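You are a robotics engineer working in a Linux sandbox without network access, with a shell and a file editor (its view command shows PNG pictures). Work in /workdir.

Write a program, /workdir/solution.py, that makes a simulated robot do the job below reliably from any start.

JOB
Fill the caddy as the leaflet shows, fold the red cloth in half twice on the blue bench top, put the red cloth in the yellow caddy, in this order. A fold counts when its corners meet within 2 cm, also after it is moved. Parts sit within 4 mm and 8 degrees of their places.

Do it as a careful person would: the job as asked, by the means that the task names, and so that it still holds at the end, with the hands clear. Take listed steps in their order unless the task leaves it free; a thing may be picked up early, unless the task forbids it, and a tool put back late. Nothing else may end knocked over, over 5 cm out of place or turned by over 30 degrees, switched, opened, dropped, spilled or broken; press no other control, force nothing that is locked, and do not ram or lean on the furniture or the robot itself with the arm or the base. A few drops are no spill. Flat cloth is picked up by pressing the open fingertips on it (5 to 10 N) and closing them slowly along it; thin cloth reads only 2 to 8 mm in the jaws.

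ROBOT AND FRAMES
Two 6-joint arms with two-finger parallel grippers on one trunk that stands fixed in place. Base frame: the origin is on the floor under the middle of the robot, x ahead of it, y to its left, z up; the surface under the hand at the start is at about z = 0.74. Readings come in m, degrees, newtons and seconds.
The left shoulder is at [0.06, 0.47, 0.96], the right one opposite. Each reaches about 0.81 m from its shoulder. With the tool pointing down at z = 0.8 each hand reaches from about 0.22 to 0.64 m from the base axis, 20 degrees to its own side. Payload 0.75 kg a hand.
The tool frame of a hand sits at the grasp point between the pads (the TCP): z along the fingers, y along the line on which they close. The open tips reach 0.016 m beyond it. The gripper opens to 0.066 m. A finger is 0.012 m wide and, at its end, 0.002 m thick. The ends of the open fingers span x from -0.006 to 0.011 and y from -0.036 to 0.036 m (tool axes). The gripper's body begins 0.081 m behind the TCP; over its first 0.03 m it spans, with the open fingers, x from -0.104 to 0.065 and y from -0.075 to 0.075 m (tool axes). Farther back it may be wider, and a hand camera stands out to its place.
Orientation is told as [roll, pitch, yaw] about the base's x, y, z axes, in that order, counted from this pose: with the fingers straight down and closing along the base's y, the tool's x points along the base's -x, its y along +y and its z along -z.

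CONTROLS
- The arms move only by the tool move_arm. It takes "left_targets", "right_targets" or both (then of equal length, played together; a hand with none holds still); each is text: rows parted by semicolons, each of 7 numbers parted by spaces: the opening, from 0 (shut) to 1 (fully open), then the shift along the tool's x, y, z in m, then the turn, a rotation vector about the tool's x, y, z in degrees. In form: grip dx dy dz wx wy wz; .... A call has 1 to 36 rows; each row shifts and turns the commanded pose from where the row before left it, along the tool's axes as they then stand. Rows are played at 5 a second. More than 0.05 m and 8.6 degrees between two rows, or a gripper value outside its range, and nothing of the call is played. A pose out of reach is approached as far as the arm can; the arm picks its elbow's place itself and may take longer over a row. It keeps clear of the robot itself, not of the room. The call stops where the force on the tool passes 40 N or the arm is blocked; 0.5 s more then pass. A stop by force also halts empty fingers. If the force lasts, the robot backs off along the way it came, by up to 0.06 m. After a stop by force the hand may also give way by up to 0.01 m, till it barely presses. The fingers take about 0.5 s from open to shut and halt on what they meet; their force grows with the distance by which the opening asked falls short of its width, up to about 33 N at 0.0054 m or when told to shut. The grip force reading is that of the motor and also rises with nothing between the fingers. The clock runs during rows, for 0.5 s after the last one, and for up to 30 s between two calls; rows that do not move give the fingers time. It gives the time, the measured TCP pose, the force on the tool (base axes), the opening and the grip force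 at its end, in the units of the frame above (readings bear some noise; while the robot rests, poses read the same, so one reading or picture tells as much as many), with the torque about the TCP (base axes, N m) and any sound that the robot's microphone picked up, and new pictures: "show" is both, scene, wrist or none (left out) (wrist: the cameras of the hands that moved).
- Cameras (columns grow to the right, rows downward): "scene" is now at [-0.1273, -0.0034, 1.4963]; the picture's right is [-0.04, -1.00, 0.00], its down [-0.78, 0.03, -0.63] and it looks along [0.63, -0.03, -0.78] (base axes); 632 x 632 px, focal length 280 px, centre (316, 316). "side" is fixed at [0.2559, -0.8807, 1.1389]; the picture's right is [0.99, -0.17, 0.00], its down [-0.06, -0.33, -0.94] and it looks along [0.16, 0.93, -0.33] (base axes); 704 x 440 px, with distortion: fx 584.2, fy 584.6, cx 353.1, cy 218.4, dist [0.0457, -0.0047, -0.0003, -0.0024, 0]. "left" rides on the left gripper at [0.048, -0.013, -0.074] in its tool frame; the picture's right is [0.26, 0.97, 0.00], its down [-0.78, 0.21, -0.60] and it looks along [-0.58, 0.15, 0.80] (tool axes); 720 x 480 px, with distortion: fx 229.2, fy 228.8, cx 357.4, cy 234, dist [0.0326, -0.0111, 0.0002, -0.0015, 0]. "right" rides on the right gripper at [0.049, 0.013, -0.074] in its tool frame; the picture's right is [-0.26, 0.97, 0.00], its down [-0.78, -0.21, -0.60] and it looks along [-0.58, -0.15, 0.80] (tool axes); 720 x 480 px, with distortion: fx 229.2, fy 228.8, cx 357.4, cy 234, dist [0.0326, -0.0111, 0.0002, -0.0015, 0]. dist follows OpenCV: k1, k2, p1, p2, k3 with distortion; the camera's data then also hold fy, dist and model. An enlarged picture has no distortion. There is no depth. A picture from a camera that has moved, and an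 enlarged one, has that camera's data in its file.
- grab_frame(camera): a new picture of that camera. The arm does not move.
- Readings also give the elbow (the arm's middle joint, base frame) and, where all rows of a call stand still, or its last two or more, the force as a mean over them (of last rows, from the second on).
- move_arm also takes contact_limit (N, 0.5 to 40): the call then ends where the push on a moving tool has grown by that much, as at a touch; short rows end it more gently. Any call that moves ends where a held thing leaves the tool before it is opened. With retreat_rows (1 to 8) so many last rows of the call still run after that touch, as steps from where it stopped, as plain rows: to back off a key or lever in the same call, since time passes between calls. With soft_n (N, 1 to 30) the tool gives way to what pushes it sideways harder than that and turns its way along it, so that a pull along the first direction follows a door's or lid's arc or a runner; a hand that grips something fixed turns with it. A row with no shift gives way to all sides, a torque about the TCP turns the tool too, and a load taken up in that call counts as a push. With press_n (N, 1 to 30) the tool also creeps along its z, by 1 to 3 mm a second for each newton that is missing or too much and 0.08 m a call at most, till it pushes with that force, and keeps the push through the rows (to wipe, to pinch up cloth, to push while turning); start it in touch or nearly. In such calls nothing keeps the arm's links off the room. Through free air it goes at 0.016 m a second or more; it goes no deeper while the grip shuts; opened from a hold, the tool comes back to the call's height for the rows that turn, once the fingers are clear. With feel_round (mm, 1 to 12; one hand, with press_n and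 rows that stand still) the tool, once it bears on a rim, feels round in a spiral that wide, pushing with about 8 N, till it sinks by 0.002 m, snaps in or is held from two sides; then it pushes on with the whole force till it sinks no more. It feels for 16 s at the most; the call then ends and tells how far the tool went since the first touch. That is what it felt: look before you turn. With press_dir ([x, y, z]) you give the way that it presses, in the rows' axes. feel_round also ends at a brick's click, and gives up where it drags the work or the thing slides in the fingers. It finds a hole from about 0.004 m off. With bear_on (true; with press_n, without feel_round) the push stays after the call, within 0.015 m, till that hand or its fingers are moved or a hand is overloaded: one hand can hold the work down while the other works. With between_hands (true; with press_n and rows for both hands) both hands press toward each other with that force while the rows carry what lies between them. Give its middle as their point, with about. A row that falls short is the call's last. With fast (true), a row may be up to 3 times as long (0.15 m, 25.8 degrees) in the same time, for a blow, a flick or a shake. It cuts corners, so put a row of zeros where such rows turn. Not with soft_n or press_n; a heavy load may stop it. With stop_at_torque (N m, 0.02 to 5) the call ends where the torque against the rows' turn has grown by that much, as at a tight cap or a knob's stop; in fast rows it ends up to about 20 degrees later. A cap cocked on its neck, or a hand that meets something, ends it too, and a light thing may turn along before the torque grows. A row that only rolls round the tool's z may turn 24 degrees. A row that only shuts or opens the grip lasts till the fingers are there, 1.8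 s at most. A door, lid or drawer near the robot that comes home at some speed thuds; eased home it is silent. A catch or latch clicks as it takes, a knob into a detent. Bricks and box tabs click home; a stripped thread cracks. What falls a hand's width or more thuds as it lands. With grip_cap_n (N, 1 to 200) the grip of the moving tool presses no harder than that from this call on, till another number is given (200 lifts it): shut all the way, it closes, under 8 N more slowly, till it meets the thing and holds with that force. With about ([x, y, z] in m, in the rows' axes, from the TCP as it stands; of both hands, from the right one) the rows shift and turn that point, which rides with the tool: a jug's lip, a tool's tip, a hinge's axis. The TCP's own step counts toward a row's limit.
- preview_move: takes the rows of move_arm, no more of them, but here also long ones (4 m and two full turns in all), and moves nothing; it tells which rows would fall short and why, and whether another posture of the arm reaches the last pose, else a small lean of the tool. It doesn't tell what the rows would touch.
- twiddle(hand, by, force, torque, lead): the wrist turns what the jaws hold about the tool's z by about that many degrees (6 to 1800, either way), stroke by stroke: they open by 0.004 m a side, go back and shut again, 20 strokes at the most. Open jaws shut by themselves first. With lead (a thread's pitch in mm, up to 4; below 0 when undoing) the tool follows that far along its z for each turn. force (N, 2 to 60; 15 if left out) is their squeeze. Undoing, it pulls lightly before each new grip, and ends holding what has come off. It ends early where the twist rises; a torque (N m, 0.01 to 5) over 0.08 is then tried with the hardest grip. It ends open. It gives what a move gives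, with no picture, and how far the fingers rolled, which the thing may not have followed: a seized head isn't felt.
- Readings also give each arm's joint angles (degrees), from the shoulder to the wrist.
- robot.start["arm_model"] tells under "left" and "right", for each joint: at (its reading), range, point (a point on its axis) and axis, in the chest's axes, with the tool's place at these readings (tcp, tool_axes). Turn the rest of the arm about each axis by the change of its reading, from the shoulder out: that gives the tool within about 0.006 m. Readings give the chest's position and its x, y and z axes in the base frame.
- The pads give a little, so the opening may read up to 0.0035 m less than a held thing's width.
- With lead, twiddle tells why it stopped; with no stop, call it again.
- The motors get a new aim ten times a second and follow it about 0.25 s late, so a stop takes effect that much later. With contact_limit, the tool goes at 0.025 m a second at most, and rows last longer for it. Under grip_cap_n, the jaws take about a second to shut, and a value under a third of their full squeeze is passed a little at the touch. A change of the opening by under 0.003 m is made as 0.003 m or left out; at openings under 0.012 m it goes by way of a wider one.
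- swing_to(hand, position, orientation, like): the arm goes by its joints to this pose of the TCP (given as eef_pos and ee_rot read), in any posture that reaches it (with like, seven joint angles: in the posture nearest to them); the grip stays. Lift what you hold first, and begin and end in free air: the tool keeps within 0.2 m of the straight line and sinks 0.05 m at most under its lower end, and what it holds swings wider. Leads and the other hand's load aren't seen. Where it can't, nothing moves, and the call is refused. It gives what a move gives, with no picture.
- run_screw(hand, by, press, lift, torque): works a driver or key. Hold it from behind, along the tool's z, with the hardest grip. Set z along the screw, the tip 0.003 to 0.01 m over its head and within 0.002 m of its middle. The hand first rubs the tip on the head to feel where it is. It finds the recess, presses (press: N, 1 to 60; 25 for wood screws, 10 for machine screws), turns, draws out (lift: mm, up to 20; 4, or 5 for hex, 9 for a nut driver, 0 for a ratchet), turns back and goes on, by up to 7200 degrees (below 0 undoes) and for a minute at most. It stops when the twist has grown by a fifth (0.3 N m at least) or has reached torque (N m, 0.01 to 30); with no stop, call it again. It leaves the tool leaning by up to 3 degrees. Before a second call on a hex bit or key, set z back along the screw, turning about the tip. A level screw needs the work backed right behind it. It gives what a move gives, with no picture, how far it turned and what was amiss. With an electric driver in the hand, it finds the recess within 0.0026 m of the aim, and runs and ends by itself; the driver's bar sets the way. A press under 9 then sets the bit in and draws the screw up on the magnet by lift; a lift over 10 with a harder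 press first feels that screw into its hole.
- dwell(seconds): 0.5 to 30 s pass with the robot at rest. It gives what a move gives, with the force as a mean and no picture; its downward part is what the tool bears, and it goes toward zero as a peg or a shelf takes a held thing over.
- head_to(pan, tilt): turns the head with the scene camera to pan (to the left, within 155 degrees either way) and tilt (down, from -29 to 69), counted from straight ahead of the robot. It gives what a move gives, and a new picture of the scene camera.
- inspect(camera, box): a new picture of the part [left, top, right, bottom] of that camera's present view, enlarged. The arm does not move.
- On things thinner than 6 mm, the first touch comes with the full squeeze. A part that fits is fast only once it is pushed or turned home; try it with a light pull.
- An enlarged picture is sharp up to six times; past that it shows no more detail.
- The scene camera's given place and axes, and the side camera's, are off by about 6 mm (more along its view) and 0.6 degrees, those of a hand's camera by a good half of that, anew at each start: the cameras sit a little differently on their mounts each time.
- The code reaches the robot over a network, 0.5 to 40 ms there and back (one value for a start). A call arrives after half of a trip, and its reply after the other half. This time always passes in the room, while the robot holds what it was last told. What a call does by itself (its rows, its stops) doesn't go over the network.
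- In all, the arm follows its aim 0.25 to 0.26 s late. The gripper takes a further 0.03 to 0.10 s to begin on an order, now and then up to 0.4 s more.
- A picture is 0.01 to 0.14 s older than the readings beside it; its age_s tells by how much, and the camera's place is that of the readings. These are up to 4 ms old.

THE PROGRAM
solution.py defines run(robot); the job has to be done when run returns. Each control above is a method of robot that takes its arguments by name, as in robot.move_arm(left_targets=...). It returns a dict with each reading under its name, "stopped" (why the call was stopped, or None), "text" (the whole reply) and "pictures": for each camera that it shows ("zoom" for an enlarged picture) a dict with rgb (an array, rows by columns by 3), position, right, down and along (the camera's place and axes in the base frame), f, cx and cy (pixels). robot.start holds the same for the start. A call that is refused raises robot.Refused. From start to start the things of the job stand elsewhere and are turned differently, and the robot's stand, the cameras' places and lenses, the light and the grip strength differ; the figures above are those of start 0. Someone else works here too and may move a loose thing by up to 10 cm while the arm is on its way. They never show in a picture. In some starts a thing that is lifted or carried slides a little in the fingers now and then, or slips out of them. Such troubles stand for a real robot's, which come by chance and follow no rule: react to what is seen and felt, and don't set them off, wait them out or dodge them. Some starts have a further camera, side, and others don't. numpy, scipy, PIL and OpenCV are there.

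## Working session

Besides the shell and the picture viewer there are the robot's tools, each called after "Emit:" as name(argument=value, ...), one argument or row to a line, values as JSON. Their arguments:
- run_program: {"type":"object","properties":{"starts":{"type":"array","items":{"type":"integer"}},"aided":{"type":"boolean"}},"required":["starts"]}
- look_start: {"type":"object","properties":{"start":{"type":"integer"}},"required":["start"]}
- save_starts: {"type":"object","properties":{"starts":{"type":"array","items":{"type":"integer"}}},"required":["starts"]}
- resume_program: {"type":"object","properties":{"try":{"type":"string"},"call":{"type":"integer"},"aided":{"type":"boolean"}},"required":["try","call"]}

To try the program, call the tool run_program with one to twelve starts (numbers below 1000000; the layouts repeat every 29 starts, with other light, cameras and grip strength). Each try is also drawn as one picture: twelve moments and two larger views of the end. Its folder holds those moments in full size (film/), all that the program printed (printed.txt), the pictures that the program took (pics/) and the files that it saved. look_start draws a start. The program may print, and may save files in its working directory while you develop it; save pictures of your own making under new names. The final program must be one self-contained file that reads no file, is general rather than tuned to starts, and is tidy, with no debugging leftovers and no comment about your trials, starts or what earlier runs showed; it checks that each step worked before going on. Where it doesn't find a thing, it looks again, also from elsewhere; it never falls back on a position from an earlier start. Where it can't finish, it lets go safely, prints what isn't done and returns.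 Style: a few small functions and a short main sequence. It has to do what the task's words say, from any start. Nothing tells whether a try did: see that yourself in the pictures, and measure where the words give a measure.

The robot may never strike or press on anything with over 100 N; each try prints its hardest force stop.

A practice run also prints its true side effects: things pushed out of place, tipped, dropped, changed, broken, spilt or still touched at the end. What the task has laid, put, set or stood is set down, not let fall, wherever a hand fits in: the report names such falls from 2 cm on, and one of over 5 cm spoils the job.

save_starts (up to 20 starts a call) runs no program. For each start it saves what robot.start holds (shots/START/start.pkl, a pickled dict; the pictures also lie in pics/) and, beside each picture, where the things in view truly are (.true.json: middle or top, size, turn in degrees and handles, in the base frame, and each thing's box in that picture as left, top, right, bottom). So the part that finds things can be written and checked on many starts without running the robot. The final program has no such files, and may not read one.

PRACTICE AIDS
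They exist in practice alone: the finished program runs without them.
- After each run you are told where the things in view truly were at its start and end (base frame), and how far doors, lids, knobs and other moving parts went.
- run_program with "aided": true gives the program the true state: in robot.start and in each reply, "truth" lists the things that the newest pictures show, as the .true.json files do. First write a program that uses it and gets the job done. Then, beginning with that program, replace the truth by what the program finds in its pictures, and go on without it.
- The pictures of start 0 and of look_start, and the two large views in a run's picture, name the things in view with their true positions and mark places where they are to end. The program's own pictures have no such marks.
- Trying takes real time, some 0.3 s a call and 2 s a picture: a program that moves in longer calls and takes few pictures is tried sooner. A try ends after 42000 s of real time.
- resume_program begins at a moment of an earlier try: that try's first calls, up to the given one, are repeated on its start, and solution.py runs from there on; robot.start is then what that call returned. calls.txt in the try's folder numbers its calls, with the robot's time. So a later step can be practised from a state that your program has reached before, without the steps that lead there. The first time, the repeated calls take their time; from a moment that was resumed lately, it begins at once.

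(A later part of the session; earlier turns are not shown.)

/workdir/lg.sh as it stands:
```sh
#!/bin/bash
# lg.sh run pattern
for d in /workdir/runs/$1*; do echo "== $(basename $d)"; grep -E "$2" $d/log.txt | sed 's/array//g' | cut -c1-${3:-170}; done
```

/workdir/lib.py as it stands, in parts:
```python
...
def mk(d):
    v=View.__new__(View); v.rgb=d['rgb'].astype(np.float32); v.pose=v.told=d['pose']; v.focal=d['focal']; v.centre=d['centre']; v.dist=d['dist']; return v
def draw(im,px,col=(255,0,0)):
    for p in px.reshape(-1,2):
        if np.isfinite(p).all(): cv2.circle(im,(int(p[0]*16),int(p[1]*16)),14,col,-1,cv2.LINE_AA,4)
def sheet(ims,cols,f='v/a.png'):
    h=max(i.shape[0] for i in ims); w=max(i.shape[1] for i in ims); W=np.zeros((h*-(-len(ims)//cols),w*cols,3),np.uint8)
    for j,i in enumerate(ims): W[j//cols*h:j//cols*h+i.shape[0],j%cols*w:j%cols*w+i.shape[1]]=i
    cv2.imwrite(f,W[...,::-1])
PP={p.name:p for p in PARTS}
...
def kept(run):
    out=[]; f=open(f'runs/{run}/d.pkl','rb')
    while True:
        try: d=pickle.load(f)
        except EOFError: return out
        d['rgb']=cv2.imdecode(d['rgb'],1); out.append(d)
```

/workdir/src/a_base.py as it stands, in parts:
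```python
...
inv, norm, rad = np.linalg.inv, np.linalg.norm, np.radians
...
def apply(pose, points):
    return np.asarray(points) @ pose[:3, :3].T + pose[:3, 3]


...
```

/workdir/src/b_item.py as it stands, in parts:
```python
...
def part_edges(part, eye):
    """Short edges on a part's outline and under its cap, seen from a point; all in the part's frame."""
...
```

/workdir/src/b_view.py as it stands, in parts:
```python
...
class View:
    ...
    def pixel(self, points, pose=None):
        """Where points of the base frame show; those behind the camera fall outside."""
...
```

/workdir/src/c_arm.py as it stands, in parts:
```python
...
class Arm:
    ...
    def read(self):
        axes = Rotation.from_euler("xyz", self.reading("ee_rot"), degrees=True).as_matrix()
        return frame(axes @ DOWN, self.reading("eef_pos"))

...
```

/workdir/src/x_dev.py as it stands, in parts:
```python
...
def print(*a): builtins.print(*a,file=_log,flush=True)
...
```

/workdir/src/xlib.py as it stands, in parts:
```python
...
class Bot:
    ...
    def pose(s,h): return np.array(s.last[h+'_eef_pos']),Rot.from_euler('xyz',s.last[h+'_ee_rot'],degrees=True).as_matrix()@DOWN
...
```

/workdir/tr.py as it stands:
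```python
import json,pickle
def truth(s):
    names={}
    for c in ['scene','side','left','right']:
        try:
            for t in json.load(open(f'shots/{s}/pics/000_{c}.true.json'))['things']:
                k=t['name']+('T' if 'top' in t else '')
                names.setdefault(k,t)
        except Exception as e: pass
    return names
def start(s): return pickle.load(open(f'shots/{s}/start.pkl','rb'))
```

Emit:
run_program(
  starts=[44,42,48,49,50,51],
  aided=true,
)

```text
start 44: the program ran to its end; ended at 365 s after 355 calls; force stops 0; side effects: none; picture: runs/020_start44/film.png
truly, at the start (base frame, m): red capped bottle middle [0.269, -0.39, 0.782], turned 78.0 degrees; green capped bottle middle [0.504, -0.156, 0.782], turned 27.0 degrees; blue capped bottle middle [0.258, -0.124, 0.782], turned -127.0 degrees; purple capped bottle middle [0.266, -0.27, 0.782], turned -100.0 degrees; small spirit bottle middle [0.333, -0.142, 0.785], turned -177.0 degrees; thermometer case middle [0.601, -0.099, 0.807], turned -97.0 degrees; black labelling marker middle [0.606, -0.051, 0.807], turned -97.0 degrees; red cloth middle [0.405, 0.165, 0.741], its own corners [[0.226, 0.342, 0.741], [0.277, -0.037, 0.742], [0.574, -0.007, 0.741], [0.524, 0.372, 0.741]], 100% lying open; blue bench top top [0.56, 0.005, 0.74], turned -90.0 degrees; yellow caddy top [0.47, -0.416, 0.745], turned 52.0 degrees; yellow caddy middle [0.487, -0.394, 0.757], turned 52.0 degrees; pen stand middle [0.603, -0.075, 0.755], turned -97.0 degrees
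truly, at the end (base frame, m): red capped bottle middle [0.626, -0.377, 0.787], turned 51.0 degrees; green capped bottle middle [0.591, -0.348, 0.787], turned 51.0 degrees; blue capped bottle middle [0.553, -0.319, 0.787], turned 58.0 degrees; purple capped bottle middle [0.518, -0.289, 0.787], turned 52.0 degrees; small spirit bottle middle [0.487, -0.265, 0.789], turned 46.0 degrees; thermometer case middle [0.453, -0.261, 0.807], turned -94.0 degrees; black labelling marker middle [0.475, -0.233, 0.807], turned -127.0 degrees; red cloth middle [0.405, 0.165, 0.741], its own corners [[0.226, 0.342, 0.741], [0.277, -0.037, 0.742], [0.574, -0.007, 0.741], [0.524, 0.372, 0.741]], 100% lying open; blue bench top top [0.56, 0.005, 0.74], turned -90.0 degrees; yellow caddy top [0.47, -0.416, 0.745], turned 52.0 degrees

start 42: the program ran to its end; ended at 271 s after 266 calls; force stops 0; side effects: none; picture: runs/020_start42/film.png
truly, at the start (base frame, m): red capped bottle middle [0.283, -0.189, 0.782], turned -89.0 degrees; green capped bottle middle [0.312, -0.008, 0.782], turned -150.0 degrees; blue capped bottle middle [0.361, -0.354, 0.782], turned -113.0 degrees; purple capped bottle middle [0.32, -0.129, 0.782], turned 176.0 degrees; small spirit bottle middle [0.489, 0.019, 0.785], turned 104.0 degrees; thermometer case middle [0.65, 0.046, 0.807], turned -92.0 degrees; black labelling marker middle [0.651, 0.094, 0.807], turned -92.0 degrees; red cloth middle [0.447, 0.284, 0.741], its own corners [[0.285, 0.476, 0.741], [0.302, 0.094, 0.742], [0.6, 0.098, 0.741], [0.583, 0.479, 0.741]], 100% lying open; blue bench top top [0.61, 0.155, 0.74], turned -90.0 degrees; yellow caddy top [0.505, -0.122, 0.745], turned -90.0 degrees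; pen stand middle [0.651, 0.07, 0.755], turned -92.0 degrees; yellow caddy middle [0.505, -0.15, 0.757], turned -90.0 degrees
truly, at the end (base frame, m): red capped bottle middle [0.406, -0.251, 0.787], turned -89.0 degrees; green capped bottle middle [0.453, -0.249, 0.787], turned -89.0 degrees; blue capped bottle middle [0.501, -0.251, 0.787], turned -89.0 degrees; purple capped bottle middle [0.547, -0.251, 0.787], turned -90.0 degrees; small spirit bottle middle [0.584, -0.25, 0.789], turned -89.0 degrees; thermometer case middle [0.3, -0.109, 0.748], turned -142.0 degrees; black labelling marker middle [0.651, 0.094, 0.807], turned -92.0 degrees; red cloth middle [0.447, 0.284, 0.741], its own corners [[0.285, 0.476, 0.741], [0.302, 0.094, 0.742], [0.6, 0.098, 0.741], [0.583, 0.479, 0.741]], 100% lying open; blue bench top top [0.61, 0.155, 0.74], turned -90.0 degrees; yellow caddy top [0.505, -0.122, 0.745], turned -90.0 degrees; blue cool pack middle [0.36, -0.855, 0.748], turned -6.0 degrees

start 48: the program ran to its end; ended at 429 s after 403 calls; force stops 0; side effects: none; picture: runs/020_start48/film.png
truly, at the start (base frame, m): red capped bottle middle [0.289, -0.35, 0.782], turned 91.0 degrees; green capped bottle middle [0.371, -0.133, 0.782], turned 115.0 degrees; blue capped bottle middle [0.24, -0.276, 0.782], turned -91.0 degrees; purple capped bottle middle [0.265, -0.432, 0.782], turned -9.0 degrees; small spirit bottle middle [0.232, -0.227, 0.785], turned -100.0 degrees; thermometer case middle [0.604, -0.099, 0.807], turned -100.0 degrees; black labelling marker middle [0.612, -0.052, 0.807], turned -100.0 degrees; red cloth middle [0.418, 0.088, 0.741], its own corners [[0.254, 0.279, 0.741], [0.274, -0.103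, 0.742], [0.573, -0.097, 0.741], [0.553, 0.285, 0.741]], 100% lying open; blue bench top top [0.56, 0.005, 0.74], turned -90.0 degrees; yellow caddy top [0.509, -0.32, 0.745], turned -172.0 degrees; yellow caddy middle [0.481, -0.324, 0.757], turned -172.0 degrees; pen stand middle [0.608, -0.076, 0.755], turned -100.0 degrees; leaflet middle [0.769, 0.062, 0.873], turned -94.0 degrees
truly, at the end (base frame, m): red capped bottle middle [0.368, -0.24, 0.787], turned -172.0 degrees; green capped bottle middle [0.375, -0.286, 0.787], turned -173.0 degrees; blue capped bottle middle [0.382, -0.333, 0.787], turned -172.0 degrees; purple capped bottle middle [0.389, -0.379, 0.787], turned -171.0 degrees; small spirit bottle middle [0.393, -0.417, 0.789], turned -171.0 degrees; thermometer case middle [0.414, -0.443, 0.807], turned -119.0 degrees; black labelling marker middle [0.38, -0.448, 0.808], turned -134.0 degrees; red cloth middle [0.418, 0.088, 0.741], its own corners [[0.254, 0.279, 0.741], [0.274, -0.103, 0.742], [0.573, -0.097, 0.741], [0.553, 0.285, 0.741]], 100% lying open; blue bench top top [0.56, 0.005, 0.74], turned -90.0 degrees; yellow caddy top [0.509, -0.32, 0.745], turned -172.0 degrees

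start 49: the program ran to its end; ended at 357 s after 349 calls; force stops 0; side effects: none; picture: runs/020_start49/film.png
truly, at the start (base frame, m): red capped bottle middle [0.25, -0.37, 0.782], turned -162.0 degrees; green capped bottle middle [0.357, -0.086, 0.782], turned -113.0 degrees; blue capped bottle middle [0.317, -0.362, 0.782], turned -67.0 degrees; purple capped bottle middle [0.346, -0.226, 0.782], turned -123.0 degrees; small spirit bottle middle [0.342, -0.148, 0.785], turned -35.0 degrees; thermometer case middle [0.61, -0.069, 0.807], turned -84.0 degrees; black labelling marker middle [0.606, -0.021, 0.807], turned -84.0 degrees; red cloth middle [0.397, 0.171, 0.741], its own corners [[0.242, 0.369, 0.741], [0.245, -0.014, 0.742], [0.543, -0.02, 0.741], [0.541, 0.361, 0.741]], 100% lying open; blue bench top top [0.56, 0.055, 0.74], turned -90.0 degrees; yellow caddy top [0.567, -0.257, 0.745], turned 178.0 degrees; yellow caddy middle [0.539, -0.256, 0.757], turned 178.0 degrees; pen stand middle [0.608, -0.045, 0.755], turned -84.0 degrees
truly, at the end (base frame, m): red capped bottle middle [0.444, -0.153, 0.787], turned 177.0 degrees; green capped bottle middle [0.442, -0.199, 0.787], turned 178.0 degrees; blue capped bottle middle [0.44, -0.247, 0.787], turned 176.0 degrees; purple capped bottle middle [0.437, -0.294, 0.787], turned 176.0 degrees; small spirit bottle middle [0.436, -0.33, 0.789], turned -180.0 degrees; thermometer case middle [0.451, -0.362, 0.807], turned -106.0 degrees; black labelling marker middle [0.417, -0.36, 0.808], turned -106.0 degrees; red cloth middle [0.397, 0.171, 0.741], its own corners [[0.242, 0.369, 0.741], [0.245, -0.014, 0.742], [0.543, -0.02, 0.741], [0.541, 0.361, 0.741]],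 100% lying open; blue bench top top [0.56, 0.055, 0.74], turned -90.0 degrees; yellow caddy top [0.567, -0.257, 0.745], turned 178.0 degrees

start 50: the program ran to its end; ended at 410 s after 420 calls; force stops 0; side effects: none; picture: runs/020_start50/film.png
truly, at the start (base frame, m): red capped bottle middle [0.276, -0.443, 0.782], turned 178.0 degrees; green capped bottle middle [0.284, -0.244, 0.782], turned 101.0 degrees; blue capped bottle middle [0.327, -0.587, 0.782], turned 141.0 degrees; purple capped bottle middle [0.335, -0.172, 0.782], turned 89.0 degrees; small spirit bottle middle [0.439, -0.173, 0.785], turned -179.0 degrees; thermometer case middle [0.614, -0.236, 0.807], turned -87.0 degrees; black labelling marker middle [0.612, -0.188, 0.807], turned -87.0 degrees; red cloth middle [0.377, 0.079, 0.741], its own corners [[0.209, 0.266, 0.741], [0.237, -0.115, 0.742], [0.536, -0.102, 0.741], [0.508, 0.278, 0.741]], 100% lying open; blue bench top top [0.56, -0.045, 0.74], turned -90.0 degrees; yellow caddy top [0.447, -0.434, 0.745], turned 91.0 degrees; yellow caddy middle [0.447, -0.406, 0.757], turned 91.0 degrees; pen stand middle [0.613, -0.212, 0.755], turned -87.0 degrees; leaflet middle [0.719, 0.143, 0.873], turned -103.0 degrees
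truly, at the end (base frame, m): red capped bottle middle [0.544, -0.305, 0.787], turned 90.0 degrees; green capped bottle middle [0.498, -0.306, 0.787], turned 91.0 degrees; blue capped bottle middle [0.45, -0.307, 0.787], turned 93.0 degrees; purple capped bottle middle [0.403, -0.307, 0.787], turned 97.0 degrees; small spirit bottle middle [0.367, -0.308, 0.789], turned 89.0 degrees; thermometer case middle [0.337, -0.325, 0.807], turned -79.0 degrees; black labelling marker middle [0.336, -0.291, 0.808], turned -87.0 degrees; red cloth middle [0.377, 0.079, 0.741], its own corners [[0.209, 0.266, 0.741], [0.237, -0.115, 0.742], [0.536, -0.102, 0.741], [0.508, 0.278, 0.741]], 100% lying open; blue bench top top [0.56, -0.045, 0.74], turned -90.0 degrees; yellow caddy top [0.448, -0.434, 0.745], turned 91.0 degrees

start 51: the program ran to its end; ended at 299 s after 300 calls; force stops 0; side effects: none; picture: runs/020_start51/film.png
truly, at the start (base frame, m): red capped bottle middle [0.297, -0.306, 0.782], turned -107.0 degrees; green capped bottle middle [0.274, -0.135, 0.782], turned -90.0 degrees; blue capped bottle middle [0.319, -0.209, 0.782], turned -173.0 degrees; purple capped bottle middle [0.34, -0.522, 0.782], turned 178.0 degrees; small spirit bottle middle [0.29, -0.4, 0.785], turned 161.0 degrees; thermometer case middle [0.663, -0.127, 0.807], turned -81.0 degrees; black labelling marker middle [0.655, -0.08, 0.807], turned -81.0 degrees; red cloth middle [0.388, 0.114, 0.741], its own corners [[0.209, 0.29, 0.741], [0.261, -0.089, 0.742], [0.558, -0.057, 0.741], [0.506, 0.321, 0.741]], 100% lying open; blue bench top top [0.56, 0.005, 0.74], turned -90.0 degrees; yellow caddy top [0.554, -0.321, 0.745], turned 172.0 degrees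; yellow caddy middle [0.526, -0.317, 0.757], turned 172.0 degrees; pen stand middle [0.659, -0.104, 0.755], turned -81.0 degrees; leaflet middle [0.727, 0.201, 0.873], turned -99.0 degrees
truly, at the end (base frame, m): red capped bottle middle [0.441, -0.204, 0.788], turned 173.0 degrees; green capped bottle middle [0.434, -0.254, 0.788], turned 180.0 degrees; blue capped bottle middle [0.428, -0.298, 0.787], turned 172.0 degrees; purple capped bottle middle [0.421, -0.344, 0.787], turned 172.0 degrees; small spirit bottle middle [0.417, -0.382, 0.789], turned 166.0 degrees; thermometer case middle [0.429, -0.414, 0.807], turned -99.0 degrees; black labelling marker middle [0.393, -0.203, 0.779], turned -84.0 degrees; red cloth middle [0.388, 0.114, 0.741], its own corners [[0.209, 0.29, 0.741], [0.261, -0.089, 0.742], [0.558, -0.057, 0.741], [0.506, 0.321, 0.741]], 100% lying open; blue bench top top [0.56, 0.005, 0.74], turned -90.0 degrees; yellow caddy top [0.554, -0.321, 0.745], turned 172.0 degrees
```

```bash
cd /workdir; ./lg.sh 020 'trying again|^left|Trouble:' 90| sed 's/^left //' | tr '\n' ';' | cut -c1-2600; echo; for s in 42 51; do echo == $s; grep -v '^over' runs/020_start$s/log.txt | sed 's/array//g'| grep -v '^    \|^  File' | tail -27  | cut -c1-150; done; grep -v '^over\|^cand' runs/020_start51/log.txt | sed 's/array//g' | grep -A32 -m1 'loc green' | cut -c1-130
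```

```text
== 020_start42;purple -0.1;blue 0.2;green 0.1;red -0.0;spirit 0.4;<run_path>.Trouble: the thermometer is lying;== 020_start44;purple 0.2;blue -0.3;green 22.1;green 0.1;red -0.3;spirit -0.1;thermometer 1.6;marker 0.4;== 020_start48;purple -0.5;blue 0.5;green 0.5;red -0.4;spirit 0.4;thermometer 1.0;marker 1.0;== 020_start49;purple -0.3;blue -0.7;green -0.2;red 0.1;spirit 0.1;thermometer 2.4;stopped in row 3 (right hand): the arm was blocked; the commanded pose is now the measured;marker 2.1;== 020_start50;purple -0.1;blue 26.7;blue 0.1;green -0.1;red 0.5;spirit 0.0;thermometer 29.7;thermometer 29.2;thermometer 1.0;marker 2.0;== 020_start51;purple -0.5;blue -0.4;green -0.0;red 1.0;spirit 0.3;thermometer 1.6;<run_path>.Trouble: the marker is lying;

== 42
  low [-1.2 -1.  27.9] 0 0.0 [3.5, 2.6, 2.3]
  low [ 0.6 -0.1 27.5] 0.002 1.6 [1.0, 1.2, 3.6]
  low [ 0.9 -0.3 26. ] 0.002 2.0 [3.4, 1.4, 4.0]
  low [ 0.1 -0.4 23.1] 0.002 0.9 [4.8, 1.3, 3.2]
  low [ 0.4  0.1 19. ] 0.005 1.7 [2.7, 0.5, 3.3]
  low [-0.1  0.5 14.2] 0.005 1.7 [3.8, 1.1, 4.3]
  low [-0.2 -0.1  9.2] 0.005 1.5 [2.7, 1.3, 2.6]
  low [ 0.2 -0.1  4.5] 0.005 1.7 [2.5, 0.2, 3.3]
  low [-0.   0.1  0.4] 0.004515458964669872 1.9 [3.1, 1.8, 3.3]
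left spirit 0.4
seated spirit [1.] (([0. , 0. , 0.5]), -1, 0)
cand thermometer 0.37 0.75 True [0.664 0.048 0.741]
loc thermometer [0.664 0.048 0.741] True (([ 5.8,  1.2, -3.5]), -178, 0)
plan left [ 0.34 -0.16  0.74] [ 50. 330. 291.]
take thermometer left 0.71 [-5.3 -0.2  1.9  0.9  0.4 -0. ]
shut l t 251.6 [0.661 0.045 0.857] [ 1.7 -0.4  0.2  0.1 -0.1 -0. ] F [-6.5, 4.5, 3.0] gap 0.0128 23.3
held 0.38 0.45 [-2.  -1.2  1.8 -0.6 -1.3  0. ] [ 22.6 -13.3   1.1  -4.3  -9.4   0. ] foot [88.9 -1.6 68.8]
held 0.39 0.43 [ 0.3  0.1  1.6  0.  -0.7 -0. ] [ 30.7 -15.   -8.   -5.1 -11.4  -0.1] foot [87.5 -1.3 67.9]
  low [ 0.2 -3.4 45.3] 0.002 4.0 [-2.4, 5.1, 11.8]
  low [-0.8 -3.  45.1] 0.002 7.0 [-0.5, -3.2, 12.5]
cand thermometer 0.26 0.07 True [ 0.422 -0.524  0.741]
cand thermometer 0.21 0.05 True [ 0.522 -0.546  0.739]
cand thermometer 0.21 0.01 True [ 0.376 -0.578  0.744]
cand thermometer 0.18 0.88 False [ 0.342 -0.155  0.753]
Traceback (most recent call last):
<run_path>.Trouble: the thermometer is lying

== 51
left thermometer 1.6
seated thermometer [1.] (([0.1, 0.5, 0.5]), -89, 0)
cand marker 0.86 0.74 True [ 0.662 -0.084  0.744]
loc marker [ 0.662 -0.084  0.744] True (([ 2.2,  0.4, -1. ]), 172, 0)
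plan right [ 0.36 -0.18  0.74] [ 42.  30. 400.]
take marker right 0.67 [-3.5 -1.3  0.7  0.  -0.1 -0. ]
shut r t 272.4 [ 0.659 -0.086  0.858] [ 0.5 -0.7 -0.1  0.3 -0.1  0. ] F [-20.2, -12.6, 1.0] gap 0.0146 23.9
held 0.68 0.72 [ 0.2 -0.3 -0.4  0.5 -0.1  0. ] [ 0.4 -0.2  0.2  0.7 -0.6  0. ] foot [76.7  0.1 84.8]
held 0.72 0.72 [ 0.2 -0.6  0.5 -0.2 -0.5 -0. ] [-0.1 -0.8  0.5 -0.3 -0.3 -0. ] foot [76.5 -0.6 84.4]
  low [-1.  -0.4 32.8] 0.002 0.1 [0.1, -0.7, 1.9]
  low [-0.2  0.6 31.4] 0.002 0.2 [2.6, -0.4, 3.3]
  low [ 0.9  0.4 29.1] 0.002 0.0 [3.3, -0.7, 1.8]
  low [ 0.9 -1.1 27.3] 0.002 0.7 [2.6, -0.4, 2.7]
  low [-1.2  1.1 25.4] 0.002 0.6 [1.8, -0.7, 3.1]
  low [ 0.8 -0.3 23.5] 0.002 0.7 [1.5, 0.3, 3.2]
  low [-0.8 -0.7 20.1] 0.002 0.0 [1.4, -1.0, 3.9]
  low [-0.9 -0.1 18.6] 0.002 0.1 [1.3, 0.5, 5.2]
  low [ 0.6  0.9 18.3] 0.002 1.5 [2.0, 0.6, 6.7]
  low [ 1.9  2.1 18.5] 0.002 4.0 [0.9, 1.8, 7.5]
  low [ 2.4  1.2 18.2] 0.002 6.6 [-2.3, -1.7, 11.8]
TEXT 294.3 right hand out of reach, approached as far as the arm can: row 3 (row 3: the arm can't take that pose from this posture; short by 0.005 m a
cand marker 0.47 0.36 True [ 0.339 -0.172  0.742]
cand marker 0.41 0.33 True [ 0.391 -0.366  0.744]
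cand marker 0.36 0.62 False [ 0.463 -0.237  0.737]
Traceback (most recent call last):
<run_path>.Trouble: the marker is lying

loc green [ 0.278 -0.136  0.74 ] True (([0.2, 0.2, 0.2]), -1, 0)
plan right [ 0.437 -0.254  0.745] [  0.  60. -37.]
take green right 0.96 [ 0.6 -1.  -1.5 -0.1 -0.1 -0. ]
shut r t 99.8 [ 0.278 -0.139  0.822] [-0.8 -2.  -3.6 -0.2 -0.1 -0.2] F [2.1, 0.6, 5.9] gap 0.0257 22.5
held 0.89 0.87 [ 0.6  2.4 -1.   0.8 -0.3 -0. ] [ 0.6  2.5 -1.1  0.9 -0.4  0. ] foot [ 0.1 -0.4 84.3]
hole 193 [ 0.4 -0.9  0.5  0.1  0.1 -0.1]
held 0.9 0.88 [ 0.   0.   0.2 -0.1  0.1  0. ] [ 0.1  0.1  0.   0.  -0.1  0. ] foot [ 0.1 -0.4 84.1]
hole 159 [ 0.6 -0.7  0.4  0.1  0.2  0. ]
held 0.87 0.87 [ 0.1  0.1 -0.3  0.3 -0.2 -0. ] [ 0.1  0.1 -0.3  0.2 -0.2  0. ] foot [ 0.3 -0.3 84.4]
hole 135 [ 1.7 -1.   0.4  0.2  0.5 -0. ]
  low [-1.  -1.4 38.1] 0.002 0.0 [-0.5, -1.1, 3.0]
  low [ 0.7  1.5 37. ] 0.002 0.8 [-0.7, 0.1, 3.7]
  low [ 0.8  0.8 34.5] 0.002 0.3 [2.5, 2.2, 4.0]
  low [-0.1  0.3 31.6] 0.002 0.0 [0.0, 0.6, 3.5]
  low [-0.1 -0.2 29.6] 0.002 0.0 [-0.3, 1.2, 4.5]
  low [ 0.1 -0.5 28.2] 0.002 0.6 [0.2, 1.5, 4.4]
  low [ 0.   0.1 25.8] 0.002 0.2 [1.6, 1.8, 4.8]
  low [ 0.3  0.5 24.3] 0.002 0.6 [2.6, 1.1, 5.2]
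  low [-0.5 -0.6 20.9] 0.002 0.0 [-4.3, -2.2, 1.4]
  low [ 0.3 -0.6 18.4] 0.005 2.5 [1.3, 2.4, 5.1]
  low [ 0.6 -0.8 12.9] 0.005 1.8 [1.1, 0.6, 3.7]
  low [ 0.9 -0.7  8.3] 0.005 2.0 [2.3, 1.9, 4.7]
  low [ 0.8 -0.6  3.3] 0.005 1.8 [1.7, 1.6, 3.9]
  low [ 0.9 -0.4 -0. ] 0.00329584398267313 1.6 [1.6, 2.1, 4.9]
left green -0.0
seated green [1.] (([-0.8,  0.4,  0.5]), -5, 0)
loc red [ 0.3   -0.309  0.738] True (([ 0.9, -1.6, -1.1]), -1, 0)
plan right [ 0.444 -0.208  0.745] [ 0. 80.  0.]
take red right 0.94 [-0.3  0.2  0.7  0.  -0.  -0. ]
shut r t 135.0 [ 0.3   -0.309  0.825] [-0.3 -0.4 -0.6  0.2 -0.2  0.1] F [0.7, 2.6, 7.3] gap 0.0255 23.3
held 0.84 0.82 [ 0.  -0.   0.5  0.1 -0.2 -0. ] [ 0.  -0.   0.5  0.1 -0.2 -0. ] foot [-0.1 -0.  85.9]
hole 149 [ 0.8 -0.5  1.1  0.2  0.1 -0. ]
held 0.9 0.87 [-0.1  0.   0.   0.   0.1 -0. ] [ 0.   0.1 -0.   0.1 -0.   0. ] foot [-0.1 -0.1 85.9]
```

```bash
cd /workdir; grep TEXT runs/020_start51/log.txt runs/020_start42/log.txt runs/020_start49/log.txt | cut -c1-330; grep -B6 -A3 STOP runs/020_start49/log.txt | cut -c1-140; cat > t14.py <<'EOF'
exec(open('lib.py').read())
ims=[]
for run,k,idx in (('020_start42','thermometer',(0,1)),('020_start51','marker',(0,1))):
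    ds=[d for d in kept(run) if d['k']==k and d['tag']=='held']
    for i in idx:
        d=ds[i]; v=mk(d); im=d['rgb'].copy()
        p=PP[k]; draw(im,v.pixel(apply(d['guess'],part_edges(p,apply(inv(d['guess']),v.pose[:3,3])).mean(0)))[::2],(0,255,0)); print(d['truth'],d['guess'][:3,3],d['guess'][:3,2])
        ims.append(im)
sheet(ims,2)
EOF
python3 t14.py; tail -32 runs/020_start42/calls.txt | cut -c1-110 | head -20
```

```text
runs/020_start51/log.txt:TEXT 294.3 right hand out of reach, approached as far as the arm can: row 3 (row 3: the arm can't take that pose from this posture; short by 0.005 m and 0.0 degrees)
runs/020_start49/log.txt:TEXT 315.3 right hand out of reach, approached as far as the arm can: row 1 (row 1: joint 6 at its end (1 is at the shoulder); short by 0.029 m and 2.0 degrees)
  low [ 0.6  0.7 26.3] 0.002 3.9 [-0.2, 1.1, 8.7]
  low [ 2.   1.1 26.2] 0.002 5.8 [-0.9, -2.6, 10.3]
over 194 1.2
cand marker 0.9 0.9 True [ 0.356 -0.184  0.744]
loc marker [ 0.356 -0.184  0.744] True (array([-3.3, -0.4,  3.9]), 174, 1)
plan right [ 0.43  -0.355  0.745] [  0.  40. 378.]
STOP 313.4 stopped in row 3 (right hand): the arm was blocked; the commanded pose is now the measured one
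stopped in row 3 (right hand): the arm was blocked; the commanded pose is now the measured one; trying again
TEXT 315.3 right hand out of reach, approached as far as the arm can: row 1 (row 1: joint 6 at its end (1 is at the shoulder); short by 0.02
over 197 1.2
{'name': 'thermometer case', 'centre': [0.328, -0.157, 0.828], 'size': [0.016, 0.016, 0.125], 'yaw': -129.0, 'tilt': 3, 'foot_top_z': [0.765, 0.891]} [ 0.34 -0.16  0.79] [ 0. -0.  1.]
{'name': 'thermometer case', 'centre': [0.338, -0.158, 0.803], 'size': [0.016, 0.016, 0.125], 'yaw': -128.0, 'tilt': 3, 'foot_top_z': [0.741, 0.866]} [ 0.34 -0.16  0.77] [-0.01  0.01  1.  ]
{'name': 'black labelling marker', 'centre': [0.359, -0.176, 0.853], 'size': [0.016, 0.016, 0.125], 'yaw': -72.0, 'tilt': 1, 'foot_top_z': [0.791, 0.916]} [ 0.36 -0.18  0.79] [ 0.   -0.01  1.  ]
{'name': 'black labelling marker', 'centre': [0.359, -0.175, 0.829], 'size': [0.016, 0.016, 0.125], 'yaw': -68.0, 'tilt': 0, 'foot_top_z': [0.767, 0.892]} [ 0.36 -0.18  0.77] [0. 0. 1.]
235 237.7 s move_arm
236 238.4 s move_arm
237 239.7 s move_arm
238 241.6 s move_arm
239 243.6 s swing_to
240 243.6 s inspect
241 243.7 s inspect
242 244.0 s inspect
243 244.9 s inspect
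244 247.6 s swing_to
245 248.5 s move_arm
246 248.5 s inspect
247 249.7 s move_arm
248 250.5 s move_arm
249 251.6 s move_arm
250 254.1 s move_arm
251 257.1 s move_arm
252 258.8 s move_arm
253 258.8 s inspect
254 260.2 s move_arm
```

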